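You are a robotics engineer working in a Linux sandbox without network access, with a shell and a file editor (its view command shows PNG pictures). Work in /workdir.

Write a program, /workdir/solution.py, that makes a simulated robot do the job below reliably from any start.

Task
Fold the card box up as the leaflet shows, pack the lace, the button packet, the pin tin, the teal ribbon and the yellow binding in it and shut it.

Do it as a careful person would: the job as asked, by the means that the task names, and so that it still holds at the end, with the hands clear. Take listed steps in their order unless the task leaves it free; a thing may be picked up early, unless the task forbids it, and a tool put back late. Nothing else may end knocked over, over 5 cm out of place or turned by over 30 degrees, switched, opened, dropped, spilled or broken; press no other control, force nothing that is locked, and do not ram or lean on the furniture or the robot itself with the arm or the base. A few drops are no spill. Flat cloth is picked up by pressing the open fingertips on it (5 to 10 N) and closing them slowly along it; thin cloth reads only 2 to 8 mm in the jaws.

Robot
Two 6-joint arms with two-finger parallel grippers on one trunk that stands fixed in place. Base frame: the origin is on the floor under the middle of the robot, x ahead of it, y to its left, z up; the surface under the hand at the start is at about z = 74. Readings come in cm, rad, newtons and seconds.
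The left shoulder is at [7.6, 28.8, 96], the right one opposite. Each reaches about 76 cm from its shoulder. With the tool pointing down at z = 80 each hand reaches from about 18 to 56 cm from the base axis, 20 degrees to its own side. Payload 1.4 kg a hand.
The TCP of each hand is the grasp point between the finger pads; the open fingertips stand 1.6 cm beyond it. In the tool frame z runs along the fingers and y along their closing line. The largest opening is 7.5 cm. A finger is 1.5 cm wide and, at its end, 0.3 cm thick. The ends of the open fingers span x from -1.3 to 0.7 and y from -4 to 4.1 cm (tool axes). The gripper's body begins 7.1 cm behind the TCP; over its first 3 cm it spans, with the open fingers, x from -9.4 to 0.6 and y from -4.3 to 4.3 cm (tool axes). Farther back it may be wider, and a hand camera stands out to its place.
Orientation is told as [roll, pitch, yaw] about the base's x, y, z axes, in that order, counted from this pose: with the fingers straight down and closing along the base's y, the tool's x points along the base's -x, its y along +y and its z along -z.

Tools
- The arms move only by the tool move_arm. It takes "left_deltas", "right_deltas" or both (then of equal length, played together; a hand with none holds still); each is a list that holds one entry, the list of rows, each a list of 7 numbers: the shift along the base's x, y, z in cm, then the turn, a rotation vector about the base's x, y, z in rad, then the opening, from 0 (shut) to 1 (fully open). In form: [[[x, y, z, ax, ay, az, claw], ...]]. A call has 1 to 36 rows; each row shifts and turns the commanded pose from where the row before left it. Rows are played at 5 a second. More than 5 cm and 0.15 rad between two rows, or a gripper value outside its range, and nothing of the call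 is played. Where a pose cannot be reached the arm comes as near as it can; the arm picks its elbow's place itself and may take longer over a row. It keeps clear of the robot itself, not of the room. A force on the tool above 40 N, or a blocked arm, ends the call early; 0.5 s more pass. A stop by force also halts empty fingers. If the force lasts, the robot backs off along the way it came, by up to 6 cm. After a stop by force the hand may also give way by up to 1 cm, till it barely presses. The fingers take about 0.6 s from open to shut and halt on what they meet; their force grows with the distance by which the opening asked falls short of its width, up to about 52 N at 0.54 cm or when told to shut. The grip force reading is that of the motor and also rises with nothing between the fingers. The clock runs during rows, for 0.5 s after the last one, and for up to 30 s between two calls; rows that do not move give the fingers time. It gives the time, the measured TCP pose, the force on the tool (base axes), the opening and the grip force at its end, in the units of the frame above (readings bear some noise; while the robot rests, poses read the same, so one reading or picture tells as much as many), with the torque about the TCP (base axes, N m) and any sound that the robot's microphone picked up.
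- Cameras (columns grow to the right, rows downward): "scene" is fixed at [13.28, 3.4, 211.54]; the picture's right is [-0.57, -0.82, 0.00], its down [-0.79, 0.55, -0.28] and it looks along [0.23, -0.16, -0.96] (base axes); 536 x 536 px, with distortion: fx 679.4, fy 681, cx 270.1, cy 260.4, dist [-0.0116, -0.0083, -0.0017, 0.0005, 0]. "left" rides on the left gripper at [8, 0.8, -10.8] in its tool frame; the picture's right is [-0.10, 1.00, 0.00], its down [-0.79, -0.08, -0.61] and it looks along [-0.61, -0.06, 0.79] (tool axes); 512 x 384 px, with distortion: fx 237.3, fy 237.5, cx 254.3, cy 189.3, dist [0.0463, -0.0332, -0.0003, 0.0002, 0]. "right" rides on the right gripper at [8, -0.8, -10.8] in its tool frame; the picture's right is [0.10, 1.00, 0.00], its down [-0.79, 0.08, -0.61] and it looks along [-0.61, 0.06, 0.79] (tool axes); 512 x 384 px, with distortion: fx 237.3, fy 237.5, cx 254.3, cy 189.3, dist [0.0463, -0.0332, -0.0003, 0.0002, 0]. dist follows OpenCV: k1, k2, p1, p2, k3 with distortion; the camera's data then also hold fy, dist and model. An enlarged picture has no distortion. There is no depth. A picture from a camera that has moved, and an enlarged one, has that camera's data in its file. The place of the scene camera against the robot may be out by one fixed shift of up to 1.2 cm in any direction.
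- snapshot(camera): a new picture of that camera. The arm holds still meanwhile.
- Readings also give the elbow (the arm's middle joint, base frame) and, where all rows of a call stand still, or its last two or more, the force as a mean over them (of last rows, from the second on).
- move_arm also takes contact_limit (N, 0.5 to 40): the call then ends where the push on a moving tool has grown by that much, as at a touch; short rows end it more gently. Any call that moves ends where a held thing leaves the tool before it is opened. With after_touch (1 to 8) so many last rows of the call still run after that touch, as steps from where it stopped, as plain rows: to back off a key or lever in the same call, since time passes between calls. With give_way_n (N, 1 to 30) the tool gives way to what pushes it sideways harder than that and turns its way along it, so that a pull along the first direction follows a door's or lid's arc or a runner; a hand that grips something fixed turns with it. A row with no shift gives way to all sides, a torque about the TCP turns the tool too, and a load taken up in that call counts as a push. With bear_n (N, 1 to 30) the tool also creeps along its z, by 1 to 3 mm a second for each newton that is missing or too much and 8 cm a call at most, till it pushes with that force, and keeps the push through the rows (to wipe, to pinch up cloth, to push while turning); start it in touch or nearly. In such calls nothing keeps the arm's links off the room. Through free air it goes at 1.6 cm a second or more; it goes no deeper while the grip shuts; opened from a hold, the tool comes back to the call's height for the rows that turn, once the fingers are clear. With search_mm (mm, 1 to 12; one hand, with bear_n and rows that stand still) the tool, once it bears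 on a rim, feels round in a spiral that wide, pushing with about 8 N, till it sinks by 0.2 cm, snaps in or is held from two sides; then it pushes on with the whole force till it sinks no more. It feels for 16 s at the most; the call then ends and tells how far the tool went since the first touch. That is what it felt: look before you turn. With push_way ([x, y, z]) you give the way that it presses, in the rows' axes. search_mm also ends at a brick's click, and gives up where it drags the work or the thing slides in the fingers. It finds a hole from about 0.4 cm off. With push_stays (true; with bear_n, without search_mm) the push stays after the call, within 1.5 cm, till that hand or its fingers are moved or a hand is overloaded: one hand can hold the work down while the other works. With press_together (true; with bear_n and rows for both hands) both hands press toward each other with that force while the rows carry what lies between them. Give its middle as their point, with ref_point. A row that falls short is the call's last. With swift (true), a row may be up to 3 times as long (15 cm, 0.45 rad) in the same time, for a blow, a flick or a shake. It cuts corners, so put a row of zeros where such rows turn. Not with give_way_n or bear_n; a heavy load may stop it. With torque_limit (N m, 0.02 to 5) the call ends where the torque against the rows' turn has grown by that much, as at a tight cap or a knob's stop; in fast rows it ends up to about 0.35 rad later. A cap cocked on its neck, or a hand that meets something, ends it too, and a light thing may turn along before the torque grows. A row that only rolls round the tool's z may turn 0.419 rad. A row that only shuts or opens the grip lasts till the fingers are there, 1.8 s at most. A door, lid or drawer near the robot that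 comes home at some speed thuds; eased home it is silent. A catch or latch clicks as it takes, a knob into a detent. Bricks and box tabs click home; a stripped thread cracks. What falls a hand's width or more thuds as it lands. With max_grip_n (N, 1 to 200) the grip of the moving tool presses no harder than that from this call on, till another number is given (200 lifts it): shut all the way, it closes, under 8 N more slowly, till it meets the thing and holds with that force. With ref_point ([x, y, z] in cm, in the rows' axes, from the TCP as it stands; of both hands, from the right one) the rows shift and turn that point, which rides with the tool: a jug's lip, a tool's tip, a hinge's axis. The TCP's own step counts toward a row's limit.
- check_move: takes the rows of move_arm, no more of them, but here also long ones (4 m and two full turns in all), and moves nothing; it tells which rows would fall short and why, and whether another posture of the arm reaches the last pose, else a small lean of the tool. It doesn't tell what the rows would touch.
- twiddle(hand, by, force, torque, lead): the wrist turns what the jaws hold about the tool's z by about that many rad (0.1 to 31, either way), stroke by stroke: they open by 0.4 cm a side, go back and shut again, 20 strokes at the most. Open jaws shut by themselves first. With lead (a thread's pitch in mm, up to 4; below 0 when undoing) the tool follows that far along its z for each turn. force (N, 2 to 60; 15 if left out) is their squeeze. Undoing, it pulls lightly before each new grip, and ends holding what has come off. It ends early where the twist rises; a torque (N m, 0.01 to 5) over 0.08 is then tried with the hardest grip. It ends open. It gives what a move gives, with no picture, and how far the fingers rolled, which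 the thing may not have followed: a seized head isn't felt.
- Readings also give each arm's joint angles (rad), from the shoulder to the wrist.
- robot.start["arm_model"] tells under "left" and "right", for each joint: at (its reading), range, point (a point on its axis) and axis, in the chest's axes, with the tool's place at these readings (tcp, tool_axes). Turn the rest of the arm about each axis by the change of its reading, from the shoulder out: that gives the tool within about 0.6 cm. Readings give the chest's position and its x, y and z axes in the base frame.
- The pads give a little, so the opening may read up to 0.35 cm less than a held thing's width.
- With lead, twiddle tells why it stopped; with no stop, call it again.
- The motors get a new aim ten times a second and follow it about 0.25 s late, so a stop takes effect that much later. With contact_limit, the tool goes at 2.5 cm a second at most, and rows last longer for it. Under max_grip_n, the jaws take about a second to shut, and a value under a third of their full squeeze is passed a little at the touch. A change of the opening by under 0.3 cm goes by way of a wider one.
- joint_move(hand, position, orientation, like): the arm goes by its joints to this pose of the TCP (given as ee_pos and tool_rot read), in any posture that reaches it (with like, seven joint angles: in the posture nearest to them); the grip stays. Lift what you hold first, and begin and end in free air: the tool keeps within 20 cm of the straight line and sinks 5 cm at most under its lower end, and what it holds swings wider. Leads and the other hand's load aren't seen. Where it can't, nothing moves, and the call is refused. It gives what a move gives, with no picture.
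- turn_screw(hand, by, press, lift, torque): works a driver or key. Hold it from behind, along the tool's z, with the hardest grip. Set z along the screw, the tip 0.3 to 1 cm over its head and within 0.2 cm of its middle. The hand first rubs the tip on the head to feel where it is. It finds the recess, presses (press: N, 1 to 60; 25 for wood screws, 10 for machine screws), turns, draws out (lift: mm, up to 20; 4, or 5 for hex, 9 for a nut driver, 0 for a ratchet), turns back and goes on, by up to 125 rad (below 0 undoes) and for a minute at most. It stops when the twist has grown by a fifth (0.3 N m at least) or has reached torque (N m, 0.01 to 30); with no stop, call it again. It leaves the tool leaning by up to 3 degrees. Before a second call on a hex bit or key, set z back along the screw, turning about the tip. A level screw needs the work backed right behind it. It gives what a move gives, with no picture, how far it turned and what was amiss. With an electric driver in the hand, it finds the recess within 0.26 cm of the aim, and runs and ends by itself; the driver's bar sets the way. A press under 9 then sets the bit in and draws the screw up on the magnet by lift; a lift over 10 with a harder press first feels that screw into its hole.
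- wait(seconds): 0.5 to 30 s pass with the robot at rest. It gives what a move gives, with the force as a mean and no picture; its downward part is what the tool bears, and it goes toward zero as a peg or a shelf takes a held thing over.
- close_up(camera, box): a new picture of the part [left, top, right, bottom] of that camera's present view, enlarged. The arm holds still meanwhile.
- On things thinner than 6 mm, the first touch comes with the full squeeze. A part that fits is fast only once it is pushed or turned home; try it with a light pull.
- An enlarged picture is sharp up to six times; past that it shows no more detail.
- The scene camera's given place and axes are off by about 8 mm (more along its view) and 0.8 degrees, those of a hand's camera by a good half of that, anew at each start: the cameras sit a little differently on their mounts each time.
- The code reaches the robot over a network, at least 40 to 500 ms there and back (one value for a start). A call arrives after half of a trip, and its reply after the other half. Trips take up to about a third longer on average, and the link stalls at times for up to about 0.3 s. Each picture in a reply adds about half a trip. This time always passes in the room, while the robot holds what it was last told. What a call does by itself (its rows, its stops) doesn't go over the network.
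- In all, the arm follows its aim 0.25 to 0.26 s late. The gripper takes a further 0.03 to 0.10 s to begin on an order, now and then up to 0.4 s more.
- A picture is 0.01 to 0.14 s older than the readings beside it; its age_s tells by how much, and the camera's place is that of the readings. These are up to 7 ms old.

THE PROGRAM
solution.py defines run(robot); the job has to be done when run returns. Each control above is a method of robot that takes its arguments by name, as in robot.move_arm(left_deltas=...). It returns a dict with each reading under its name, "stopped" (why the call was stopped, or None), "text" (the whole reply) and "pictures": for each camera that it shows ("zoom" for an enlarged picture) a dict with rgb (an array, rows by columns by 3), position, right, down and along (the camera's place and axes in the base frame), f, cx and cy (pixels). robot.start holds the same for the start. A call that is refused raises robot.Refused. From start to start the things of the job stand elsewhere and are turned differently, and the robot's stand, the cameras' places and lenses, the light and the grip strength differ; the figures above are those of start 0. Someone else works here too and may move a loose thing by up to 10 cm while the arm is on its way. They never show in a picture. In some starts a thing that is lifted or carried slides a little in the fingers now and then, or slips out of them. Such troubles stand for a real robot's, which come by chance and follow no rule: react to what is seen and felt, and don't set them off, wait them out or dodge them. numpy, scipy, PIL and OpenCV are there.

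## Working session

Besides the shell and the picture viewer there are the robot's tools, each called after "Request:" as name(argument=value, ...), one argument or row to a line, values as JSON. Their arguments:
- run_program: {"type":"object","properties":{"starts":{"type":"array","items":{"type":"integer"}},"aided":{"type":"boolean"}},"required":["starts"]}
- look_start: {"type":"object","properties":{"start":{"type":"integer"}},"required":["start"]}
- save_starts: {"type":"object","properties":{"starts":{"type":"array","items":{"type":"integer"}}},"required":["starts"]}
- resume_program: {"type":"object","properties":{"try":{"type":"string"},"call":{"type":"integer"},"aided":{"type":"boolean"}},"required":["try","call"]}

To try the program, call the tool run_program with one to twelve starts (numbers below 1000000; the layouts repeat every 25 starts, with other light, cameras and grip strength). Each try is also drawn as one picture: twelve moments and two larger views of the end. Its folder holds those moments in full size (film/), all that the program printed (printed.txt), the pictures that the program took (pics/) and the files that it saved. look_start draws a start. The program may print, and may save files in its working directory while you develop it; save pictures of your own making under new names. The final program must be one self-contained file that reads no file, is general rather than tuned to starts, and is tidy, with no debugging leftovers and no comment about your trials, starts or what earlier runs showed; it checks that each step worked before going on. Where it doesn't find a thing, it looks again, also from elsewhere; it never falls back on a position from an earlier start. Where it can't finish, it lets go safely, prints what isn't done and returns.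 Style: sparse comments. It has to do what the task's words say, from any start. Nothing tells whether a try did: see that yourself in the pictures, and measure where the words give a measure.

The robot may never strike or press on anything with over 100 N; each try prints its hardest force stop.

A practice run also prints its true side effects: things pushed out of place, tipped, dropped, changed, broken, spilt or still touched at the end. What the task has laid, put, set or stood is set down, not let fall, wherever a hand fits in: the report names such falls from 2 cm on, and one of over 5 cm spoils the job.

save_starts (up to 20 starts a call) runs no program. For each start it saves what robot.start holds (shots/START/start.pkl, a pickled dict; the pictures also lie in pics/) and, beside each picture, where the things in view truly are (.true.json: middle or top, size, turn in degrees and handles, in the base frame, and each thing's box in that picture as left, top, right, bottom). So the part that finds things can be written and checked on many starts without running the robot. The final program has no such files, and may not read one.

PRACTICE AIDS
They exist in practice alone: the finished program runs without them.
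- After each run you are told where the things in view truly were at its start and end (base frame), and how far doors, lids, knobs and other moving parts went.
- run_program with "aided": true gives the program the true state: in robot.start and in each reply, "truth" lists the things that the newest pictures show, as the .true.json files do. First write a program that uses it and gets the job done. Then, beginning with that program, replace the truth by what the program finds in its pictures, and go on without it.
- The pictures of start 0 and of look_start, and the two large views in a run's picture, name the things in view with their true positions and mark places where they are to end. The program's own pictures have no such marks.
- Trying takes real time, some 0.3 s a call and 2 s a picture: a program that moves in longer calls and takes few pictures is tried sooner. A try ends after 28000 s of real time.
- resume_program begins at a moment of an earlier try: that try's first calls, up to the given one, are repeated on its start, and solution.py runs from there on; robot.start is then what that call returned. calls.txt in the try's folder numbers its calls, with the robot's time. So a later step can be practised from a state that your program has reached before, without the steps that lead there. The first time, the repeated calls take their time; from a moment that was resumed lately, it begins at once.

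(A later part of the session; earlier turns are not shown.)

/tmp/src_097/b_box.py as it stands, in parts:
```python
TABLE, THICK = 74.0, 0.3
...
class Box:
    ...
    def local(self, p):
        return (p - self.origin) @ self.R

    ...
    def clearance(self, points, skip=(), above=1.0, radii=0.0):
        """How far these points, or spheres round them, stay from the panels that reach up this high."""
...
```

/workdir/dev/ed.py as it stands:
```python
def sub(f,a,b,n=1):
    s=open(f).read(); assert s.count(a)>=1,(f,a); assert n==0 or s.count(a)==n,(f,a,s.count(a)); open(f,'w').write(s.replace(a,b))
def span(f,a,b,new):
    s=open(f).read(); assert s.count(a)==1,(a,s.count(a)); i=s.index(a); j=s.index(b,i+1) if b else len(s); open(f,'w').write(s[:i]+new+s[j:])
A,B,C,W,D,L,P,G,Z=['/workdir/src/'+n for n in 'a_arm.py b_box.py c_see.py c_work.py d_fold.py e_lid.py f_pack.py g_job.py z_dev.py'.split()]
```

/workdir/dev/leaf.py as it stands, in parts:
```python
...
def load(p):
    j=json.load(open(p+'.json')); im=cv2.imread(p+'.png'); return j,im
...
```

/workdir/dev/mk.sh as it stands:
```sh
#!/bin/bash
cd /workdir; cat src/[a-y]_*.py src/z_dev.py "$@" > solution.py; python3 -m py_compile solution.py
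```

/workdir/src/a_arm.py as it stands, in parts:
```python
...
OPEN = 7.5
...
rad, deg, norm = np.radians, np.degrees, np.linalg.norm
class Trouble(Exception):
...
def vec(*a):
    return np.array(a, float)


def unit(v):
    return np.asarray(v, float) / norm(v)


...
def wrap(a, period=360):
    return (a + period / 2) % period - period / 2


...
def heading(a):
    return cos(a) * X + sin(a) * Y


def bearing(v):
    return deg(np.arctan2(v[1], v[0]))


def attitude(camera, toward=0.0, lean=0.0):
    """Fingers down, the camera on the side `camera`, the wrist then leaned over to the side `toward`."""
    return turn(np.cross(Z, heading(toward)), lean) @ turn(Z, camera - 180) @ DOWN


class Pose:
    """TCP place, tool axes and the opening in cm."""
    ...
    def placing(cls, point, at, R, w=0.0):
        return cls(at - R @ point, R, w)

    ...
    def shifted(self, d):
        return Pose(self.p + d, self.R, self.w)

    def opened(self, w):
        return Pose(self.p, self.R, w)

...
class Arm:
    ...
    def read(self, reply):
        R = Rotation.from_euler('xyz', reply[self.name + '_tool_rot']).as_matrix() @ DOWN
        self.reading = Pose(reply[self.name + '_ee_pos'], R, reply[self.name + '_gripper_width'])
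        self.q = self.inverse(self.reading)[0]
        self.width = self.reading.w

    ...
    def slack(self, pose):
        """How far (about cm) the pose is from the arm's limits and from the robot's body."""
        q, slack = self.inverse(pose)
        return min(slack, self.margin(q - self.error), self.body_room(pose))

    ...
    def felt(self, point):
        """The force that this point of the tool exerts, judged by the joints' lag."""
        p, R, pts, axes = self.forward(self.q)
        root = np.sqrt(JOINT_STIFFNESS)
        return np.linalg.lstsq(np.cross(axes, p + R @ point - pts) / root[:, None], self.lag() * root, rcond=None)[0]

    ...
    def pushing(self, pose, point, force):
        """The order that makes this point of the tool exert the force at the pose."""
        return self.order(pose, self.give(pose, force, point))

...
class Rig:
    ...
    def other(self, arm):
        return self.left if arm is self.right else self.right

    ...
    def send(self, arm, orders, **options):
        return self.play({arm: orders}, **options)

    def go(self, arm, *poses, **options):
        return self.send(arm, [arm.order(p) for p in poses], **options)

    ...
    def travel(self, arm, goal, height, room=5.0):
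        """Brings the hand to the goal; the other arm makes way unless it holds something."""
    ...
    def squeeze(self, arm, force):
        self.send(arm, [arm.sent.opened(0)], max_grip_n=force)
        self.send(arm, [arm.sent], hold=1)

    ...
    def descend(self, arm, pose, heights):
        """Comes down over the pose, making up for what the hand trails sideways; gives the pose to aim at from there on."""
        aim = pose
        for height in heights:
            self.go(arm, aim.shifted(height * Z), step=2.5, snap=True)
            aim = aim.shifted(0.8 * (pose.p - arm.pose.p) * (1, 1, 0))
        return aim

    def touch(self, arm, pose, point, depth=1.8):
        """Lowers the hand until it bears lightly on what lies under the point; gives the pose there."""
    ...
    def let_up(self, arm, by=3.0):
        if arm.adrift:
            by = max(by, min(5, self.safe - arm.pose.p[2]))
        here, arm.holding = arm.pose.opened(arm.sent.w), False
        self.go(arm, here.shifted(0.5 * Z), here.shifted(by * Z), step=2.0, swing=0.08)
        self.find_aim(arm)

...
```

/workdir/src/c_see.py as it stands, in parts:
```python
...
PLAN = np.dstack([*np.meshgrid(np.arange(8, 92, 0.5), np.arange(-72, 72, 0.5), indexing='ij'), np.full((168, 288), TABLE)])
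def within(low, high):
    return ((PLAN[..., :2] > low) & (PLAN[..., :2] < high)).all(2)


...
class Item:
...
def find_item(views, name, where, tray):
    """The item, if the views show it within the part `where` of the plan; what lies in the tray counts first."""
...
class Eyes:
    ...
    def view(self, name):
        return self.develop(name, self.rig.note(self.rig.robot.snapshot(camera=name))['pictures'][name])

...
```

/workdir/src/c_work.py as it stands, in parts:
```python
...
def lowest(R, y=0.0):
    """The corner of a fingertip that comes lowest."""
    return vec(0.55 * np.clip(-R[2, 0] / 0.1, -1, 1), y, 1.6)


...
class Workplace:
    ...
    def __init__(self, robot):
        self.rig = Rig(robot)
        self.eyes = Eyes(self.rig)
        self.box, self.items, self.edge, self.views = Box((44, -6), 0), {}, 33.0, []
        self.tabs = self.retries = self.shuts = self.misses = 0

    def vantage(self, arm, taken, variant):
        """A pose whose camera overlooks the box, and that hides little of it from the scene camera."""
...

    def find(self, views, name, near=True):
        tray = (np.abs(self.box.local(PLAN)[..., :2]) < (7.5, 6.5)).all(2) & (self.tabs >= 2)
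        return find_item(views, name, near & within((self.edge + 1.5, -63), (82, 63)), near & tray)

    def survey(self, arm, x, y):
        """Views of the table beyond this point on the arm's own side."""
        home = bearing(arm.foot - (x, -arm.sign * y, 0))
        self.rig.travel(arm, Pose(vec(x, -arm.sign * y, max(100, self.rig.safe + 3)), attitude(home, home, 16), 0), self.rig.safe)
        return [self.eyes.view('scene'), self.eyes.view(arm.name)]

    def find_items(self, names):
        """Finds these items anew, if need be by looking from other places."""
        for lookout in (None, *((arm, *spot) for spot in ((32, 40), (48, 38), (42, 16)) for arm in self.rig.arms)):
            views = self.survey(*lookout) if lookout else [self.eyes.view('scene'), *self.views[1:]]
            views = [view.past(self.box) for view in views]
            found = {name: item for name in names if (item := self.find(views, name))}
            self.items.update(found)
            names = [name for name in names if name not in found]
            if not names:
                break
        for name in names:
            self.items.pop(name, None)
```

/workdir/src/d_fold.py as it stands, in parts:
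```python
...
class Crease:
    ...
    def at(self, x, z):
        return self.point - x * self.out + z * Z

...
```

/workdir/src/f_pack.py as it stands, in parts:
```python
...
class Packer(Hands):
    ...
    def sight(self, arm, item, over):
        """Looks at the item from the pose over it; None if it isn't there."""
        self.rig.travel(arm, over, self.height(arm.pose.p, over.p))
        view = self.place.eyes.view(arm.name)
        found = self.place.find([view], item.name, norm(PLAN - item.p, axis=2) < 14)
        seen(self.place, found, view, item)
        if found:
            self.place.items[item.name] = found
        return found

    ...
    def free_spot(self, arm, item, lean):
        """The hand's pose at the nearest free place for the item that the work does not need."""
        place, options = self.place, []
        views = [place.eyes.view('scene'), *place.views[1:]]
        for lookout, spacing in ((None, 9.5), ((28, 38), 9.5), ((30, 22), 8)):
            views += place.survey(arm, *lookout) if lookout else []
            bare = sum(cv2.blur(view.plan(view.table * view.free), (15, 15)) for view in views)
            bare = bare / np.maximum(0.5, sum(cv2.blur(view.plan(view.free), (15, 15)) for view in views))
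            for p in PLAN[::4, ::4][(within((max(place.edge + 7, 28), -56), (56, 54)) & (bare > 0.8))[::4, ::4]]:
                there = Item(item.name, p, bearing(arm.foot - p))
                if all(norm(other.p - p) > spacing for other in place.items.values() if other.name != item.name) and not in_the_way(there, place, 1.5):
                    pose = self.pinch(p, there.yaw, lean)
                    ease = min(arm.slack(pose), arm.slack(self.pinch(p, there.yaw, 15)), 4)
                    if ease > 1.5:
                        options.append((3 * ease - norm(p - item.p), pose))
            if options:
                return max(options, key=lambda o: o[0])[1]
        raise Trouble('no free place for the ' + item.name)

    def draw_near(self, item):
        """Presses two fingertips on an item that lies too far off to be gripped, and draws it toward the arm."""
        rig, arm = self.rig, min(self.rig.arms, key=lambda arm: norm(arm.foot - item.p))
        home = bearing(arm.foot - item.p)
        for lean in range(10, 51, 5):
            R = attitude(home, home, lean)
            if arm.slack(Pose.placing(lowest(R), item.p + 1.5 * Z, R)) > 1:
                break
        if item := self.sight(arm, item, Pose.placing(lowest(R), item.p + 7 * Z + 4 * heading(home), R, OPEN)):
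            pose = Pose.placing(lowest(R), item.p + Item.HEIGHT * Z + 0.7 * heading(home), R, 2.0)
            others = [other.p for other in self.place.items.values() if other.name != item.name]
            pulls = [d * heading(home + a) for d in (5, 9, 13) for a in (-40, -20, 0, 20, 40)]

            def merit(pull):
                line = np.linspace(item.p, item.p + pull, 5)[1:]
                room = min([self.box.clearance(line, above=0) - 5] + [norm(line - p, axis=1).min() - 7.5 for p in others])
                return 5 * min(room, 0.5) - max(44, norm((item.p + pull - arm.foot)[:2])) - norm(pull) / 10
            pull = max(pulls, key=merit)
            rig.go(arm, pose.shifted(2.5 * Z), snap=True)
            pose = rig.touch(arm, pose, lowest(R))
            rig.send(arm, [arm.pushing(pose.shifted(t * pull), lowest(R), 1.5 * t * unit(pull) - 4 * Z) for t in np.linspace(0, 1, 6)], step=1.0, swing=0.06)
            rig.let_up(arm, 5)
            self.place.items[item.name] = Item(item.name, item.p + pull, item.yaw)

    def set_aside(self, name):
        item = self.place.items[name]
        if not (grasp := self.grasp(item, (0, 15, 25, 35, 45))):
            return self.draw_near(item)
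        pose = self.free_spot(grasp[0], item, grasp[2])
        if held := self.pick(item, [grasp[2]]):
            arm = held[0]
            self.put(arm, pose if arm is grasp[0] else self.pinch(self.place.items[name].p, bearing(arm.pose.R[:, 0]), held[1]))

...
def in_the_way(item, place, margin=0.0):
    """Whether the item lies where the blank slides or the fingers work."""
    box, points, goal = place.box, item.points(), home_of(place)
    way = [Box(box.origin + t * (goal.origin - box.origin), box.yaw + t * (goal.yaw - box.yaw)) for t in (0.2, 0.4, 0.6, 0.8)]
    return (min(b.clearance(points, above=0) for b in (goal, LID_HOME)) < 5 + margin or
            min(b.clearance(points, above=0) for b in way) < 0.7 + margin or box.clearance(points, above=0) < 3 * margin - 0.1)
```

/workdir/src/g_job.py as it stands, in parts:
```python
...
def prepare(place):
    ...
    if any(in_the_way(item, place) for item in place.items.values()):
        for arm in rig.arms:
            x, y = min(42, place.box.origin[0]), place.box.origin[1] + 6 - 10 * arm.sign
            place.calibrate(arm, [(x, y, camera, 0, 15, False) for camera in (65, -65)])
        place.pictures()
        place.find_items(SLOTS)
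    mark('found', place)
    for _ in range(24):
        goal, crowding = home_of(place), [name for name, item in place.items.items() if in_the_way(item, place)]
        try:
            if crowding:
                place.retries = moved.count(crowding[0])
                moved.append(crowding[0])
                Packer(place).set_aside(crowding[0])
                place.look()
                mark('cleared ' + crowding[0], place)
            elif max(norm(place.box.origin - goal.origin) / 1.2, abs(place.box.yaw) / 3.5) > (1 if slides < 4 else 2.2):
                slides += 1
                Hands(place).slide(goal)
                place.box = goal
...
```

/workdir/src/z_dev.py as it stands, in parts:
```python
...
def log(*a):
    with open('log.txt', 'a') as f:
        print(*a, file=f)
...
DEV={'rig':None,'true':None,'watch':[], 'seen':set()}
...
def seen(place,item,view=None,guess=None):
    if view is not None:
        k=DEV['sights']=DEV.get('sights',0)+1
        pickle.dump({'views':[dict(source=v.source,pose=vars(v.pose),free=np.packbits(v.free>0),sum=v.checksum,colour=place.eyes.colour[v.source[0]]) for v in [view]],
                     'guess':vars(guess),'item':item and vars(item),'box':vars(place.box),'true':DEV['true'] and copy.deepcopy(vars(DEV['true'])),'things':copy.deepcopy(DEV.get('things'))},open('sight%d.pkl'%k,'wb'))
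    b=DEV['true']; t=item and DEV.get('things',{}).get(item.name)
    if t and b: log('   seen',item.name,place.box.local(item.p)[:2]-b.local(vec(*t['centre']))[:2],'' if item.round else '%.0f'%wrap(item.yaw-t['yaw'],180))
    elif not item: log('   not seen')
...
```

```bash
cd /workdir; python3 - <<'E'
from PIL import Image
import glob
a=Image.open('runs/109_start26/pics/835_scene.png'); b=Image.open('runs/109_start26/pics/819_right.png')
fs=sorted(glob.glob('runs/109_start58/pics/*_scene.png')); print([f.split('/')[-1] for f in fs][:30])
im=Image.new('RGB',(536+512,536)); im.paste(a,(0,0)); im.paste(b,(536,0)); im.save('/tmp/a.png')
E
python3 - <<'E'
import pickle,glob,re,numpy as np,sys
sys.path.insert(0,'/workdir/dev')
np.set_printoptions(precision=1,suppress=True)
for f in sorted(glob.glob('/workdir/runs/109_start58/state*.pkl'),key=lambda f:int(re.findall(r'\d+',f)[-1]))[:11]:
    S=pickle.load(open(f,'rb'))
    print(f.split('/')[-1],'edge %.1f'%S['edge'],S['box']['origin'][:2],'%.0f'%S['box']['yaw'],{k[:4]:(v[0][:2],np.array(S['things'][k]['centre'][:2])) for k,v in S['items'].items() if k[0] in 'pty'})
E
```

```text
['000_scene.png', '001_scene.png', '011_scene.png', '014_scene.png', '018_scene.png', '020_scene.png', '029_scene.png', '030_scene.png', '039_scene.png', '046_scene.png', '049_scene.png', '053_scene.png', '055_scene.png', '092_scene.png', '094_scene.png', '097_scene.png', '099_scene.png', '1000_scene.png', '1032_scene.png', '1034_scene.png', '1037_scene.png', '1068_scene.png', '1070_scene.png', '1073_scene.png', '1104_scene.png', '1106_scene.png', '1109_scene.png', '1139_scene.png', '1153_scene.png', '136_scene.png']
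state41.pkl edge 31.5 [50.   8.5] 8 {'pin ': (array([ 44.8, -18.1]), array([ 44.9, -18.5])), 'teal': (array([ 62.6, -16.1]), array([ 62.5, -16.9])), 'yell': (array([ 55.4, -24. ]), array([ 56. , -24.5]))}
state71.pkl edge 31.5 [50.1  8.5] 9 {'pin ': (array([ 43.9, -18. ]), array([ 44.9, -36.3])), 'teal': (array([ 62.6, -16.1]), array([ 62.5, -16.9])), 'yell': (array([ 55.4, -24. ]), array([ 56. , -24.5]))}
state110.pkl edge 31.5 [50.1  8.4] 9 {'pin ': (array([ 43.9, -36.1]), array([ 41.3, -38.3])), 'teal': (array([ 62., -16.]), array([ 62.5, -16.9])), 'yell': (array([ 55. , -24.1]), array([ 56. , -24.5]))}
state149.pkl edge 31.5 [50.1  8.5] 9 {'pin ': (array([ 40.2, -38.2]), array([ 46.9, -36.3])), 'teal': (array([ 62.3, -16. ]), array([ 62.5, -16.9])), 'yell': (array([ 55. , -24.1]), array([ 56. , -24.5]))}
state188.pkl edge 31.5 [50.1  8.5] 8 {'pin ': (array([ 45.8, -36.1]), array([ 53.5, -36.4])), 'teal': (array([ 62.1, -16. ]), array([ 62.5, -16.9])), 'yell': (array([ 55. , -24.1]), array([ 56. , -24.5]))}
state227.pkl edge 31.5 [50.1  8.5] 8 {'pin ': (array([ 52.5, -36.1]), array([ 49.1, -36.3])), 'teal': (array([ 62.2, -15.9]), array([ 62.5, -16.9])), 'yell': (array([ 55.2, -24.1]), array([ 56. , -24.5]))}
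state264.pkl edge 31.5 [50.1  8.4] 9 {'pin ': (array([ 48.9, -34.7]), array([ 49.1, -36.3])), 'teal': (array([ 62.1, -15.9]), array([ 62.5, -16.9])), 'yell': (array([ 54.8, -23.9]), array([ 55.6, -44.4]))}
state303.pkl edge 31.5 [50.1  8.5] 9 {'pin ': (array([ 47.8, -36.1]), array([ 44.2, -38.6])), 'teal': (array([ 62.1, -16. ]), array([ 62.5, -16.9])), 'yell': (array([ 55.5, -42.9]), array([ 55.6, -44.4]))}
state324.pkl edge 32.0 [41.6 -6.2] 0 {'pin ': (array([ 44. , -34.8]), array([ 44.2, -38.6])), 'teal': (array([ 62. , -15.9]), array([ 62.5, -16.9])), 'yell': (array([ 55.8, -43. ]), array([ 55.6, -44.4]))}
state361.pkl edge 32.0 [41.6 -6.1] 0 {'pin ': (array([ 43.9, -38. ]), array([ 44.2, -38.6])), 'teal': (array([ 61.2, -16.2]), array([ 55.7, -34.6])), 'yell': (array([ 55.3, -44.5]), array([ 55.6, -44.4]))}
state385.pkl edge 32.0 [39.4 -8.2] -1 {'pin ': (array([ 43.2, -38.2]), array([ 44.2, -38.6])), 'teal': (array([ 54.9, -33.8]), array([ 55.7, -34.6])), 'yell': (array([ 55. , -44.4]), array([ 55.6, -44.4]))}
```

View /tmp/a.png

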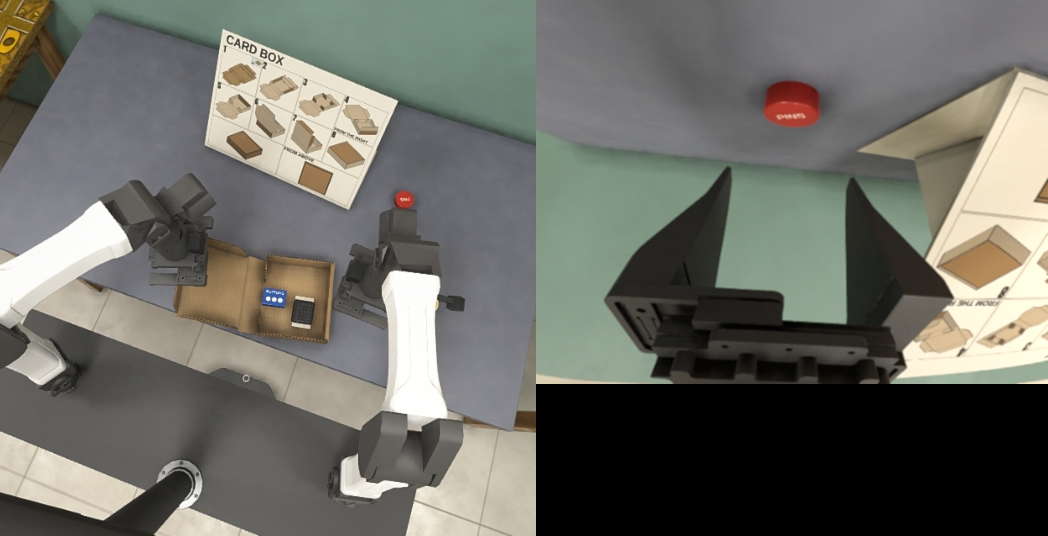

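```bash
cd /workdir; python3 - <<'E'
import json,glob,numpy as np,pickle,re
np.set_printoptions(precision=1,suppress=True,linewidth=200)
R={}
for d in sorted(glob.glob('shots/*')):
    s=int(d.split('/')[-1])
    if s>=20: continue
    T={}
    for f in glob.glob(d+'/**/*.true.json',recursive=True):
        j=json.load(open(f))
        for t in (j if isinstance(j,list) else j.get('things',j.get('truth',[]))): T[t['name']]=t
    for n in ('lace','button packet','pin tin','teal ribbon','yellow binding'):
        if n in T:
            c=np.array(T[n]['centre'][:2]); R.setdefault(n,[]).append(min(np.hypot(*(c-(6,30))),np.hypot(*(c-(6,-30)))))
for n,r in R.items(): print(n,np.sort(r))
for d in sorted(glob.glob('runs/10[89]_start*')):
    fs=sorted(glob.glob(d+'/state*.pkl'),key=lambda f:int(re.findall(r'\d+',f)[-1]))
    marks={int(m[1]):m[0] for m in re.findall(r'== (.*) \| call (\d+)',open(d+'/log.txt').read())}
    last={}; out=[]
    for f in fs:
        S=pickle.load(open(f,'rb')); n=int(re.findall(r'\d+',f)[-1])
        for k,t in (S['things'] or {}).items():
            c=np.array(t['centre'][:2])
            if k in last and np.hypot(*(c-last[k]))>1.5 and k not in marks.get(n,'') and not (abs(c[0]-39)<10 and abs(c[1]+9)<9): out.append('%s %s->%s @%s'%(k,last[k],c,marks.get(n)))
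            last[k]=c
    print(d,out)
E
```

```text
lace [27.7 28.  30.2 30.5 36.1 37.9 38.5 38.6 39.9 39.9 42.5 45.2 45.5 45.7 47.  47.4 50.1 51.5 57.7 60.3]
button packet [20.6 26.  28.3 34.4 35.2 35.6 36.5 37.7 40.7 45.6 48.9 50.2 50.5 51.7 54.8 56.4 59.6 61.9 63.2 65.1]
pin tin [31.2 31.4 33.5 33.6 40.6 40.7 45.3 48.  49.6 50.4 50.8 51.5 51.8 53.1 54.7 55.7 58.5 60.9 63.2 65.2]
teal ribbon [24.4 25.7 30.5 31.  33.8 34.3 35.  35.4 35.7 36.  36.1 37.2 44.7 51.2 56.7 58.  58.5 61.  64.9 67.9]
yellow binding [23.2 26.3 30.3 32.3 33.4 40.9 42.1 44.4 45.5 46.4 47.6 49.5 50.2 50.3 50.9 52.1 53.5 59.  60.2 64.1]
runs/108_start26 []
runs/108_start28 []
runs/108_start29 []
runs/108_start30 []
runs/108_start32 []
runs/108_start33 []
runs/108_start34 []
runs/108_start35 []
runs/108_start36 []
runs/108_start39 []
runs/108_start41 []
runs/108_start42 []
runs/109_start25 []
runs/109_start26 []
runs/109_start27 []
runs/109_start31 []
runs/109_start37 []
runs/109_start38 []
runs/109_start40 []
runs/109_start41 []
runs/109_start43 []
runs/109_start44 []
runs/109_start58 []
runs/109_start64 []
```

```bash
cd /workdir; python3 - <<'E'
import json,glob,numpy as np,pickle,re
np.set_printoptions(precision=1,suppress=True,linewidth=200)
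for d in sorted(glob.glob('runs/10[89]_start*')):
    s=int(d.split('start')[-1]); T={}
    for f in glob.glob('shots/%d/**/*.true.json'%s,recursive=True):
        j=json.load(open(f))
        for t in (j if isinstance(j,list) else j.get('things',j.get('truth',[]))): T[t['name']]=t
    fs=sorted(glob.glob(d+'/state*.pkl'),key=lambda f:int(re.findall(r'\d+',f)[-1]))
    S=pickle.load(open(fs[0],'rb')); out=[]
    for k,t in S['things'].items():
        if k in T:
            a,b=np.array(T[k]['centre'][:2]),np.array(t['centre'][:2])
            if np.hypot(*(a-b))>1: out.append('%s %s->%s'%(k,a,b))
    if 'card box' in T: 
        a,b=np.array(T['card box']['centre'][:2]),S['true']['origin'][:2]
        if np.hypot(*(a-b))>1: out.append('box %s->%s'%(a,b))
    print(d,fs[0].split('/')[-1],out)
E
```

```text
runs/108_start26 state35.pkl []
runs/108_start28 state29.pkl []
runs/108_start29 state15.pkl []
runs/108_start30 state35.pkl []
runs/108_start32 state53.pkl []
runs/108_start33 state35.pkl []
runs/108_start34 state51.pkl []
runs/108_start35 state29.pkl []
runs/108_start36 state47.pkl []
runs/108_start39 state29.pkl []
runs/108_start41 state41.pkl []
runs/108_start42 state38.pkl []
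runs/109_start25 state29.pkl []
runs/109_start26 state35.pkl []
runs/109_start27 state29.pkl []
runs/109_start31 state12.pkl []
runs/109_start37 state29.pkl []
runs/109_start38 state41.pkl []
runs/109_start40 state35.pkl []
runs/109_start41 state35.pkl []
runs/109_start43 state38.pkl []
runs/109_start44 state29.pkl []
runs/109_start58 state41.pkl []
runs/109_start64 state41.pkl []
```

```bash
cd /workdir; python3 - <<'E'
import json,glob,numpy as np,pickle,re
np.set_printoptions(precision=1,suppress=True,linewidth=200)
print(glob.glob('shots/26/**',recursive=True))
for d in ['runs/109_start26','runs/108_start26']:
    fs=sorted(glob.glob(d+'/state*.pkl'),key=lambda f:int(re.findall(r'\d+',f)[-1]))
    print(d,[(int(re.findall(r'\d+',f)[-1]),pickle.load(open(f,'rb'))['things'].get('pin tin',{}).get('centre')) for f in fs])
E
ls runs/109_start26 | grep -v pkl; cat runs/109_start26/printed.txt | head
```

```text
['shots/26/', 'shots/26/start.pkl', 'shots/26/pics', 'shots/26/pics/000_scene.png', 'shots/26/pics/000_left.json', 'shots/26/pics/000_left.png', 'shots/26/pics/000_scene.json', 'shots/26/pics/000_scene.true.json', 'shots/26/pics/000_right.true.json', 'shots/26/pics/000_right.png', 'shots/26/pics/000_left.true.json', 'shots/26/pics/000_right.json']
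runs/109_start26 [(35, [66.6, -23.9, 74.9]), (63, [66.6, -23.9, 74.9]), (92, [66.6, -23.9, 74.9]), (108, [66.6, -23.9, 74.9]), (130, [66.6, -23.9, 74.9]), (194, [66.6, -23.9, 74.9]), (245, [66.6, -23.9, 74.9]), (276, [66.6, -23.9, 74.9]), (304, [66.6, -23.9, 74.9]), (331, [66.6, -23.9, 74.9]), (358, [66.6, -23.9, 74.9]), (387, [66.6, -23.9, 74.9]), (430, [66.6, -23.9, 74.9]), (445, [66.6, -23.9, 74.9]), (460, [66.6, -23.9, 74.9]), (495, [66.6, -23.9, 74.9]), (509, [66.6, -23.9, 74.9]), (525, [66.6, -23.9, 74.9]), (556, [66.6, -23.9, 74.9]), (575, [66.6, -23.9, 74.9]), (594, [66.6, -23.9, 74.9]), (613, [66.6, -23.9, 74.9]), (647, [66.6, -23.9, 74.9]), (679, [66.6, -23.9, 74.9]), (687, [75.8, -27.1, 74.9]), (705, [75.7, -27.3, 74.9]), (720, [75.3, -27.1, 74.9]), (735, [75.3, -27.1, 74.9]), (753, [74.6, -27.2, 74.9]), (768, [74.0, -27.4, 74.9]), (786, [73.7, -27.3, 74.9])]
runs/108_start26 [(35, [66.6, -23.9, 74.9]), (53, [66.6, -23.9, 74.9]), (82, [66.6, -23.9, 74.9]), (113, [66.6, -23.9, 74.9]), (129, [66.6, -23.9, 74.9]), (151, [66.6, -23.9, 74.9]), (215, [66.6, -23.9, 74.9]), (266, [66.6, -23.9, 74.9]), (297, [66.6, -23.9, 74.9]), (324, [66.6, -23.9, 74.9]), (351, [66.6, -23.9, 74.9]), (382, [66.6, -23.9, 74.9]), (387, [66.6, -23.9, 74.9]), (392, [66.6, -23.9, 74.9]), (397, [66.6, -23.9, 74.9]), (402, [66.6, -23.9, 74.9]), (417, [66.6, -23.9, 74.9]), (432, [66.6, -23.9, 74.9]), (459, [66.6, -23.9, 74.9]), (464, [66.6, -23.9, 74.9]), (469, [66.6, -23.9, 74.9]), (474, [66.6, -23.9, 74.9]), (479, [66.6, -23.9, 74.9]), (494, [66.6, -23.9, 74.9]), (509, [66.6, -23.9, 74.9]), (526, [66.6, -23.9, 74.9]), (531, [66.6, -23.9, 74.9]), (536, [66.6, -23.9, 74.9]), (541, [66.6, -23.9, 74.9]), (546, [66.6, -23.9, 74.9]), (561, [66.6, -23.9, 74.9]), (576, [66.6, -23.9, 74.9]), (581, [66.6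, -23.9, 74.9]), (586, [66.6, -23.9, 74.9]), (591, [66.6, -23.9, 74.9]), (596, [66.6, -23.9, 74.9])]
calls.txt
film
film.png
log.txt
pics
printed.txt
solution.py
Not done: pack pin tin does not succeed
```

```bash
cd /workdir; cp -r src /tmp/src_109; python3 - <<'E'
import sys
sys.path.insert(0,'dev')
from ed import *
span(P,"    def draw_near(self, item):","    def set_aside(self, name):",'''    def far_hold(self, arm, item, gripping):
        """The least leaning pose, if any, that has the fingertips beside the item's near half, or else on top of it."""
        home = bearing(arm.foot - item.p)
        across = home if item.size[0] < 6.5 else home + wrap(item.yaw - home, 180)
        for lean, short in sorted(itertools.product(range(20, 51 if gripping else 66, 5), (-1, 0, 0.7, 1.4)), key=lambda o: o[0] + 12 * o[1]):
            if gripping:
                R = attitude(across, across, lean)
                pose = Pose.placing(lowest(R), item.p + short * heading(across) + 0.5 * Z, R, OPEN)
            else:
                R = attitude(home + 80 * arm.sign * DEV.get('side', 1), home, lean)
                pose = Pose.placing(lowest(R), item.p + short * heading(home) + Item.HEIGHT * Z, R)
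            if short < 1.4 - 0.5 * (not gripping) + 0.1 and arm.slack(pose) > 0.4 and (not gripping or short < 1 and self.room(pose, item.name) > 0.3):
                return pose

    def draw_near(self, item):
        """Slides an item that lies too far off to be lifted toward the arm: between the fingertips, or else under them."""
        rig, arm = self.rig, min(self.rig.arms, key=lambda arm: norm(arm.foot - item.p))
        home = bearing(arm.foot - item.p)
        R = attitude(home, home, 35)
        if not (item := self.sight(arm, item, Pose(vec(*(arm.foot - 57 * heading(home))[:2], TABLE + 10), R, OPEN))):
            return
        pose = self.place.retries % 3 < 2 and not DEV.get('press') and self.far_hold(arm, item, True) or self.far_hold(arm, item, False)
        if pose is None:
            raise Trouble('the %s is out of reach' % item.name)
        tip, others = lowest(pose.R), [other.p for other in self.place.items.values() if other.name != item.name]

        def merit(pull):
            line = np.linspace(item.p, item.p + pull, 5)[1:]
            room = min([self.box.clearance(line, above=0) - 5, self.room(pose.shifted(pull), item.name) - 0.5] + [norm(line - p, axis=1).min() - 7.5 for p in others])
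            return 5 * min(room, 0.5) - max(56, norm((item.p + pull - arm.foot)[:2])) - norm(pull) / 10
        pull = max((d * heading(home + a) for d in (4, 7, 10, 13) for a in (-40, -20, 0, 20, 40)), key=merit)
        log('  draw', pose.w, pull, 'lean %.0f' % deg(np.arccos(-pose.R[2, 2])), pose.at(tip) - item.p)
        rig.travel(arm, pose.shifted(3.5 * Z + 2 * heading(home)), TABLE + 5)
        low = rig.touch(arm, rig.descend(arm, pose, (2.5, 1.8)), tip)
        log('  low', low.at(tip) - item.p, arm.felt(tip))
        if pose.w:
            low = low.shifted(0.3 * Z)
            rig.go(arm, low)
            rig.squeeze(arm, 12)
            log('  held', arm.width)
            rig.go(arm, low.shifted(pull + 0.2 * Z).opened(0), step=1.0)
            rig.send(arm, [arm.sent.opened(OPEN)], snap=True, hold=2)
        else:
            for t in np.linspace(0, 1, 6):
                rig.send(arm, [arm.pushing(low.shifted(t * pull), tip, 1.5 * t * unit(pull) - DEV.get('press', 4) * Z)], step=1.0, swing=0.06)
                log('  pull', arm.pose.at(tip) - item.p, arm.felt(tip), vec(*DEV['things'][item.name]['centre']) - item.p)
        rig.let_up(arm, 5)
        self.place.items[item.name] = Item(item.name, item.p + pull, item.yaw)

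''')
E
echo "DEV.update(truth=False,tries=4,run='109_start26',base=687,until='pack pin',times=3)" > dev/cfg_r.py; dev/mk.sh dev/cfg_r.py; python3 -c "import solution"
```

```text
(no output)
```

Request:
resume_program(
  try="109_start26",
  call=687,
  aided=true,
)

```text
start 26: the program ran to its end; ended at 1702 s after 164 calls; force stops 0; side effects: none; picture: runs/110_start26/film.png
truly, at the start (base frame, cm): card box middle [49.5, -5.9, 74.1], turned -8.0 degrees; lace middle [39.0, 49.8, 74.9], turned -13.0 degrees; card box inside top [49.6, -5.7, 74.3], turned -8.0 degrees; button packet middle [41.6, 28.6, 74.9], turned -99.0 degrees; pin tin middle [66.6, -23.9, 74.9], turned 143.0 degrees; teal ribbon middle [57.2, -30.0, 74.9], turned 174.0 degrees; yellow binding middle [49.4, -39.3, 74.9], turned 135.0 degrees; card box left back ear middle [39.7, 6.2, 74.1], turned to 0.0 degrees (shut 90.0, open 0.0); card box left lid wing middle [42.2, 16.4, 74.1], turned to 0.0 degrees (shut 90.0, open 0.0); card box left side middle [38.1, -4.2, 74.1], turned to 0.0 degrees (shut 90.0, open 0.0); card box back wall middle [51.1, 4.6, 74.1], turned to -0.0 degrees (shut 90.0, open 0.0); card box left front ear middle [36.5, -14.8, 74.1], turned to -0.0 degrees (shut 90.0, open 0.0); card box lid middle [52.6, 14.5, 74.1], turned to 0.0 degrees (shut 90.0, open 0.0); card box inner wall middle [47.2, -21.7, 74.1], turned to 0.0 degrees (shut 90.0, open 0.0); card box lid flap middle [54.0, 24.0, 74.1], turned to 0.0 degrees (shut 90.0, open 0.0); card box wall top middle [47.6, -19.0, 74.1], turned to -0.0 degrees (shut 90.0, open 0.0)
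truly, at the end (base frame, cm): card box middle [39.3, -9.0, 74.1], turned 12.0 degrees; card box inside top [39.3, -8.8, 74.3], turned 12.0 degrees; card box wall top middle [40.9, -16.7, 79.0], turned to 79.9 degrees (shut 90.0, open 0.0); card box left front ear middle [34.8, -18.0, 76.6], turned to 89.6 degrees (shut 90.0, open 0.0); card box front wall middle [41.0, -17.0, 76.6], turned to 89.5 degrees (shut 90.0, open 0.0); card box lid flap middle [40.8, -15.9, 77.0], turned to 87.1 degrees (shut 90.0, open 0.0); card box inner wall middle [40.9, -16.3, 76.7], turned to 99.2 degrees (shut 90.0, open 0.0); card box back wall middle [37.6, -0.9, 76.6], turned to 87.4 degrees (shut 90.0, open 0.0); card box left back ear middle [31.3, -2.7, 76.6], turned to 89.6 degrees (shut 90.0, open 0.0); card box lid middle [39.2, -8.3, 79.0], turned to 92.5 degrees (shut 90.0, open 0.0); card box left lid wing middle [30.6, -10.4, 77.1], turned to 87.7 degrees (shut 90.0, open 0.0); card box left side middle [30.3, -10.9, 76.6], turned to 89.2 degrees (shut 90.0, open 0.0); card box right lid wing middle [47.8, -6.8, 77.1], turned to 87.7 degrees (shut 90.0, open 0.0); card box right side middle [48.3, -7.1, 76.6], turned to 89.2 degrees (shut 90.0, open 0.0); leaflet middle [78.6, 5.1, 87.3], turned -97.0 degrees
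truly, parts that move: card box left back ear turns from 90 (shut) to 0 (open) degrees: 0 at the start, -6.8 to 164.9 on the way, 89.6 at the end; card box left lid wing turns from 90 (shut) to 0 (open) degrees: 0 at the start, 0 to 165.8 on the way, 87.7 at the end; card box left side turns from 90 (shut) to 0 (open) degrees: 0 at the start, -0.3 to 144 on the way, 89.2 at the end; card box back wall turns from 90 (shut) to 0 (open) degrees: -0 at the start, -1.5 to 90.5 on the way, 87.4 at the end; card box left front ear turns from 90 (shut) to 0 (open) degrees: -0 at the start, -20.5 to 157.9 on the way, 89.6 at the end; card box lid turns from 90 (shut) to 0 (open) degrees: 0 at the start, -1.6 to 92.5 on the way, 92.5 at the end; card box inner wall turns from 90 (shut) to 0 (open) degrees: 0 at the start, 0 to 108.8 on the way, 99.2 at the end; card box lid flap turns from 90 (shut) to 0 (open) degrees: 0 at the start, -19.5 to 110 on the way, 87.1 at the end
```

```bash
cd /workdir; cat runs/110_start26/log.txt | cut -c1-190 | head -60
```

```text
   look1 mis 0.00 off [-0.65  0.3 ] -0.6 
== resumed | call 692 t1418 cpu1 (39.4 -9.2 13) nW89? fW89? nF90 fF90 nB90? fB91? F90 I179 B32? nw85 fw85 fl56
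   seen pin tin [0.92 0.22] 
  draw 7.5 [-12.99  -0.6   -0.  ] lean 50 [-0.7  -0.03  0.5 ]
  low [-0.54 -0.06  0.06] [ 1.47 -0.26 -1.57]
  held 4.63
   look2 mis 0.00 off [-0.63  0.3 ] -0.6 
== pack pin tin | call 714 t1456 cpu3 (39.4 -9.2 13) nW89 fW89 nF90? fF90? nB90? fB91? F90 I179 B32? nw85 fw85 fl56
   seen pin tin [0.65 0.23] 
low r tip [ 18.66 -22.82  -0.02] F [ 1.52 -0.81 -2.63] w7.19 lag0.02 0.8 (39.4 -9.2 13) nW89? fW89 nF90? fF90? nB90? fB91? F90 I179 B32 nw85 fw85 fl56
  picked pin tin 4.60 of 4.8, level -0.02
  over slot: box [ 0.15  0.21 -0.05] 0.3 shift [0.17 0.23 0.  ]
put r tip [ 4.33 -2.24  0.29] F [ 1.86 -0.17 -3.58] w4.60 lag0.01 0.6 (39.5 -9.2 13) nW89 fW89 nF90? fF90? nB90 fB91 F90 I179 B32 nw85? fw85? fl56
   look3 mis 0.00 off [-0.68  0.3 ] -0.5 
== pack pin tin | call 744 t1502 cpu5 (39.5 -9.2 13) nW89 fW89 nF90? fF90? nB90? fB91? F90 I179 B32? nw85 fw85 fl56
   seen teal ribbon [ 0.39 -0.23] 
low r tip [ -6.23 -27.83  -0.12] F [ 0.91 -1.27 -5.17] w7.50 lag0.02 0.7 (39.5 -9.2 13) nW89 fW89? nF90? fF90? nB90? fB91? F90 I179 B32 nw85 fw85 fl56
  picked teal ribbon 4.91 of 5.0, level -0.12
  over slot: box [ 0.03  0.25 -0.06] 0.3 shift [0.02 0.22 0.  ]
put r tip [-6.36  3.94  0.34] F [ 1.09 -0.27 -4.1 ] w4.91 lag0.02 0.7 (39.5 -9.2 13) nW89 fW89? nF90 fF90? nB90 fB91 F90 I179 B32 nw85? fw85? fl56
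   look4 mis 0.00 off [-0.68  0.3 ] 0.4 
== pack teal ribbon | call 774 t1548 cpu7 (39.5 -9.2 12) nW89 fW89 nF90 fF90? nB83? fB91? F90 I179 B32? nw85 fw85 fl56
   seen yellow binding [ 0.02 -0.12] 
low r tip [  2.66 -30.92  -0.08] F [ 0.7  -0.96 -3.29] w7.49 lag0.02 0.7 (39.5 -9.2 12) nW89? fW89? nF90? fF90? nB83 fB91? F90 I179 B32 nw85 fw85 fl56
  picked yellow binding 4.93 of 5.0, level -0.08
  over slot: box [0.02 0.3  0.  ] -0.0 shift [0.02 0.3  0.  ]
put r tip [4.26 3.78 0.49] F [ 1.08 -0.17 -3.27] w4.91 lag0.02 0.8 (39.5 -9.2 12) nW89 fW89 nF90? fF90? nB83 fB91 F90 I179 B32 nw85? fw85? fl56
   look5 mis 0.00 off [-0.68  0.35] 0.4 
== pack yellow binding | call 804 t1594 cpu8 (39.5 -9.2 12) nW89 fW89 nF90 fF90? nB83? fB91? F90 I179 B32? nw85 fw85 fl56
pair left  hold [ 8.95 -1.5   4.85] [ 0.  0. -1.] room 3.8 merit 4.0
spread l tip [-11.4    0.55   2.83] F [-6.02 -1.12 -1.13] w3.66 lag0.11 3.7 (39.3 -9.2 12) nW88 fW89
spread r tip [10.62 -0.79  3.23] F [ 6.47 -0.33  0.5 ] w3.63 lag0.16 5.8 (39.3 -9.2 12) nW88 fW89
   look6 mis 0.00 off [-0.68  0.4 ] -0.2 
== spread_walls walls | call 818 t1634 cpu10 (39.3 -9.2 12) nW88 fW89 nF90? fF90? nB83? fB91? F90 I179 B32? nw85 fw85 fl56
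shut -1 -20 1 10
pushed l tip [-0.69  3.39  8.48] F [ 0.32 -3.6  -4.73] w7.21 lag0.05 1.8 (39.3 -9.2 12) nW89? fW89? B90 L56 nw85? fw86 fl55
  . r tip [-1.07 -6.92 10.96] F [-0.27 -0.04  0.94] w5.17 lag0.02 0.2 (39.2 -9.1 12) nW89? fW89? B90 L61 nw86 fw86? fl63
  . r tip [-1.14 -6.37 10.09] F [-0.21  0.17  1.29] w4.54 lag0.02 0.3 (39.1 -8.5 11) nW89? fW89? B87 L66 nw87 fw86? fl75
  . r tip [-1.17 -5.28  9.65] F [-0.14  1.58  0.25] w3.72 lag0.04 0.8 (39.1 -8.5 11) nW89? fW89? B86 L66 nw87 fw86? fl99
  . r tip [-1.16 -4.74  9.6 ] F [0.07 1.03 0.41] w3.23 lag0.04 0.5 (39.1 -8.5 12) nW89? fW89? B84 L67 nw87 fw86? fl109
  . r tip [-1.2  -5.26  8.53] F [0.29 0.44 0.29] w3.19 lag0.02 0.3 (39.1 -8.5 12) nW89? fW89? B85 L71 nw87 fw86? fl107
  . r tip [-1.13 -5.68  7.18] F [ 0.18 -0.53  0.86] w3.36 lag0.02 0.4 (39.1 -8.5 12) nW89? fW89? B85 L76 nw87 fw86? fl104
  . r tip [-1.04 -6.2   6.07] F [ 0.16 -0.69  1.05] w3.28 lag0.02 0.4 (39.1 -8.5 12) nW89? fW89? B86 L80 nw87 fw86? fl99
  . r tip [-0.86 -6.39  5.4 ] F [-0.29 -1.28  2.24] w3.38 lag0.03 0.5 (39.2 -8.6 12) nW89? fW89? B86 L84 nw87 fw86? fl92
  . r tip [-0.72 -7.91  4.95] F [-0.35 -2.47  1.77] w3.38 lag0.03 1.0 (39.3 -9.0 12) nW89? fW89? B87 L88 nw87 fw86? fl90
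  . r tip [-0.74 -7.99  5.32] F [-0.31 -1.31  1.63] w3.40 lag0.02 0.6 (39.3 -9.0 12) nW89? fW89? B87 L89 nw87 fw86? fl90
off r tip [-1.01 -6.77  8.97] F [-0.55 -1.65  3.85] w3.40 lag0.02 0.9 (39.3 -9.0 12) nW89? fW89? B87 L89 nw88 fw86? fl90
flush r tip [-0.66 -2.93  5.38] F [ 0.38 -0.55 -1.33] w0.02 lag0.01 0.5 (39.3 -9.0 12) nW89? fW89? B87 L91 nw88? fw88 fl88
flush r tip [-0.67 -2.91  5.08] F [ 0.37 -0.6  -1.25] w0.02 lag0.01 0.5 (39.3 -9.0 12) nW89? fW89? B87 L92 nw88? fw88 fl87
flush r tip [-0.67 -2.91  5.08] F [ 0.37 -0.6  -1.25] w0.02 lag0.01 0.5 (39.3 -9.0 12) nW89? fW89? B87 L92 nw88? fw88 fl87
   look7 mis 0.00 off [-0.63  0.35] -0.1 fB+6 nw+11
== shut lid | call 851 t1700 cpu14 (39.3 -9.0 12) nW89? fW89? nF90 fF90? nB90 fB90 F90 I179 B87 L92 nw88 fw88? fl87
DONE
```

```bash
cd /workdir; python3 - <<'E'
import sys
sys.path.insert(0,'dev')
from ed import *
sub(W,"        self.tabs = self.retries = self.shuts = self.misses = 0\n","        self.tabs = self.retries = self.shuts = self.misses = 0\n        self.empty = collections.defaultdict(list)  # for each item, the places where a close look did not show it\n")
span(W,"    def find(self, views, name, near=True):","    def survey(",'''    def find(self, views, name, near=None):
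        tray = (np.abs(self.box.local(PLAN)[..., :2]) < (7.5, 6.5)).all(2) & (self.tabs >= 2)
        table = within((self.edge + 1.5, -63), (82, 63))
        if near is not None:
            return find_item(views, name, *(part & (norm(PLAN - near, axis=2) < 14) for part in (table, tray)))
        for p in self.empty[name]:
            table = table & (norm(PLAN - p, axis=2) > 6)
        return find_item(views, name, table, tray)

''')
sub(W,'''        for lookout in (None, *((arm, *spot) for spot in ((32, 40), (48, 38), (42, 16)) for arm in self.rig.arms)):
            views = self.survey(*lookout) if lookout else [self.eyes.view('scene'), *self.views[1:]]
''','''        lookouts = [(arm, *spot) for spot in ((32, 40), (48, 38), (42, 16)) for arm in self.rig.arms]
        for k, lookout in enumerate([None, *lookouts, *lookouts]):
            if k > len(lookouts):
                self.empty.clear()
            views = self.survey(*lookout) if lookout else [self.eyes.view('scene'), *self.views[1:]]
''')
sub(P,'''        found = self.place.find([view], item.name, norm(PLAN - item.p, axis=2) < 14)
        seen(self.place, found, view, item)
        if found:
            self.place.items[item.name] = found
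''','''        found = self.place.find([view], item.name, item.p)
        seen(self.place, found, view, item)
        if found:
            self.place.items[item.name] = found
        else:
            self.place.empty[item.name].append(item.p)
''')
sub(P,"for lookout, spacing in ((None, 9.5), ((28, 38), 9.5), ((30, 22), 8)):","for lookout, spacing, margin in ((None, 9.5, 3), ((28, 38), 9.5, 3), ((30, 22), 8, 1.5)):")
sub(P,"not in_the_way(there, place, 1.5)","not in_the_way(there, place, margin)")
sub(P,"way) < 0.7 + margin or box.clearance(points, above=0) < 3 * margin - 0.1)","way) < 0.7 + max(margin, 0) or margin > 0 and box.clearance(points, above=0) < 4.4)")
sub(G,"for name, item in place.items.items() if in_the_way(item, place)]","for name, item in place.items.items() if in_the_way(item, place, -0.7 * min(moved.count(name), 2))]")
sub(G,"place.retries = moved.count(crowding[0])","place.retries = min(moved.count(crowding[0]), 3)")
E
grep -n "\.find(" src/*.py; echo "DEV.update(truth=False,tries=4,run='109_start26',base=687,until='pack pin',times=2,press=6)" > dev/cfg_r.py; dev/mk.sh dev/cfg_r.py; python3 -c "import solution"
```

```text
src/c_work.py:162:            found = {name: item for name in names if (item := self.find(views, name))}
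src/f_pack.py:49:        found = self.place.find([view], item.name, item.p)
```

Request:
resume_program(
  try="109_start26",
  call=687,
  aided=true,
)

```text
start 26: the program ran to its end; ended at 1501 s after 55 calls; force stops 0; side effects: none; picture: runs/111_start26/film.png
truly, at the start (base frame, cm): card box middle [49.5, -5.9, 74.1], turned -8.0 degrees; lace middle [39.0, 49.8, 74.9], turned -13.0 degrees; card box inside top [49.6, -5.7, 74.3], turned -8.0 degrees; button packet middle [41.6, 28.6, 74.9], turned -99.0 degrees; pin tin middle [66.6, -23.9, 74.9], turned 143.0 degrees; teal ribbon middle [57.2, -30.0, 74.9], turned 174.0 degrees; yellow binding middle [49.4, -39.3, 74.9], turned 135.0 degrees; card box left back ear middle [39.7, 6.2, 74.1], turned to 0.0 degrees (shut 90.0, open 0.0); card box left lid wing middle [42.2, 16.4, 74.1], turned to 0.0 degrees (shut 90.0, open 0.0); card box left side middle [38.1, -4.2, 74.1], turned to 0.0 degrees (shut 90.0, open 0.0); card box back wall middle [51.1, 4.6, 74.1], turned to -0.0 degrees (shut 90.0, open 0.0); card box left front ear middle [36.5, -14.8, 74.1], turned to -0.0 degrees (shut 90.0, open 0.0); card box lid middle [52.6, 14.5, 74.1], turned to 0.0 degrees (shut 90.0, open 0.0); card box inner wall middle [47.2, -21.7, 74.1], turned to 0.0 degrees (shut 90.0, open 0.0); card box lid flap middle [54.0, 24.0, 74.1], turned to 0.0 degrees (shut 90.0, open 0.0); card box wall top middle [47.6, -19.0, 74.1], turned to -0.0 degrees (shut 90.0, open 0.0)
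truly, at the end (base frame, cm): card box middle [39.4, -9.2, 74.1], turned 13.0 degrees; lace middle [37.4, -11.9, 75.2], turned 10.0 degrees; card box inside top [39.4, -9.0, 74.3], turned 13.0 degrees; button packet middle [38.3, -4.4, 75.2], turned -78.0 degrees; pin tin middle [44.9, -10.8, 75.2], turned 151.0 degrees; teal ribbon middle [40.6, -38.1, 74.9], turned 160.0 degrees; yellow binding middle [49.4, -39.3, 74.9], turned 135.0 degrees; card box lid flap middle [33.9, 15.6, 86.6], turned to 55.7 degrees (shut 90.0, open 0.0); card box wall top middle [41.2, -16.9, 79.0], turned to 80.0 degrees (shut 90.0, open 0.0); card box left lid wing middle [26.8, 6.6, 82.4], turned to 84.7 degrees (shut 90.0, open 0.0); card box lid middle [35.4, 9.2, 80.6], turned to -0.8 degrees (shut 90.0, open 0.0); card box right lid wing middle [44.2, 10.4, 82.4], turned to 85.0 degrees (shut 90.0, open 0.0); card box front wall middle [41.2, -17.2, 76.6], turned to 89.5 degrees (shut 90.0, open 0.0); card box inner wall middle [41.1, -16.5, 76.7], turned to 99.0 degrees (shut 90.0, open 0.0); card box left side middle [30.5, -11.2, 76.6], turned to 88.7 degrees (shut 90.0, open 0.0); card box right side middle [48.4, -7.2, 76.6], turned to 89.1 degrees (shut 90.0, open 0.0)
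truly, parts that move: card box left back ear turns from 90 (shut) to 0 (open) degrees: 0 at the start, 0 to 90 on the way, 90 at the end; card box left lid wing turns from 90 (shut) to 0 (open) degrees: 0 at the start, 0 to 84.7 on the way, 84.7 at the end; card box left side turns from 90 (shut) to 0 (open) degrees: 0 at the start, 0 to 88.7 on the way, 88.7 at the end; card box back wall turns from 90 (shut) to 0 (open) degrees: -0 at the start, -0 to 31.9 on the way, 31.9 at the end; card box left front ear turns from 90 (shut) to 0 (open) degrees: -0 at the start, -0 to -0 on the way, -0 at the end; card box lid turns from 90 (shut) to 0 (open) degrees: 0 at the start, -0.8 to 0 on the way, -0.8 at the end; card box inner wall turns from 90 (shut) to 0 (open) degrees: 0 at the start, 0 to 99 on the way, 99 at the end; card box lid flap turns from 90 (shut) to 0 (open) degrees: 0 at the start, 0 to 55.7 on the way, 55.7 at the end
Not done: dev halt
```

```bash
cd /workdir; cat runs/111_start26/log.txt | cut -c1-190 | head -40
```

```text
   look1 mis 0.00 off [-0.63  0.3 ] -0.6 
== resumed | call 692 t1418 cpu1 (39.4 -9.2 13) nW89 fW89 nF90? fF90? nB90? fB91? F90 I179 B32? nw85 fw85 fl56
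   seen pin tin [0.85 0.24] 
  draw 0.0 [-12.99  -0.6   -0.  ] lean 50 [1.   0.05 1.8 ]
  low [1.22 0.26 2.17] [ 1.75 -0.55 -1.41]
  pull [1.01 0.25 1.69] [-0.48  0.04 -5.33] [ 0.05 -0.3   0.9 ]
  pull [-1.32  0.18  1.78] [-3.17  0.16 -4.09] [-2.25 -0.5   0.9 ]
  pull [-3.9   0.09  1.73] [-4.16  0.18 -3.56] [-4.75 -0.6   0.9 ]
  pull [-6.59  0.03  1.7 ] [-3.68  0.06 -3.88] [-7.45 -0.7   0.9 ]
  pull [-9.26 -0.05  1.7 ] [-3.34 -0.05 -4.16] [-10.05  -0.7    0.9 ]
  pull [-11.82  -0.18   1.68] [-4.38  0.03 -3.59] [-12.65  -0.8    0.9 ]
   look2 mis 0.00 off [-0.63  0.3 ] -0.6 
== pack pin tin | call 712 t1453 cpu2 (39.4 -9.2 13) nW89 fW89 nF90? fF90? nB90? fB91? F90 I179 B32? nw85 fw85 fl56
   seen pin tin [0.58 0.15] 
low r tip [ 18.55 -22.96  -0.04] F [ 1.55 -0.88 -2.64] w7.44 lag0.02 0.8 (39.4 -9.2 13) nW89? fW89 nF90? fF90? nB90? fB91? F90 I179 B32 nw85 fw85 fl56
  picked pin tin 4.63 of 4.8, level -0.04
  over slot: box [0.09 0.18 0.  ] 0.2 shift [0.1 0.2 0. ]
put r tip [ 4.46 -2.27  0.3 ] F [ 1.69 -0.28 -3.37] w4.63 lag0.01 0.7 (39.4 -9.2 13) nW89 fW89 nF90? fF90? nB90 fB91 F90 I179 B32 nw85? fw85? fl56
   look3 mis 0.00 off [-0.6   0.25] -0.5 
== pack pin tin | call 742 t1499 cpu4 (39.4 -9.2 13) nW89 fW89 nF90? fF90? nB90? fB91? F90 I179 B32? nw85 fw85 fl56
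GIVEN UP dev halt
```

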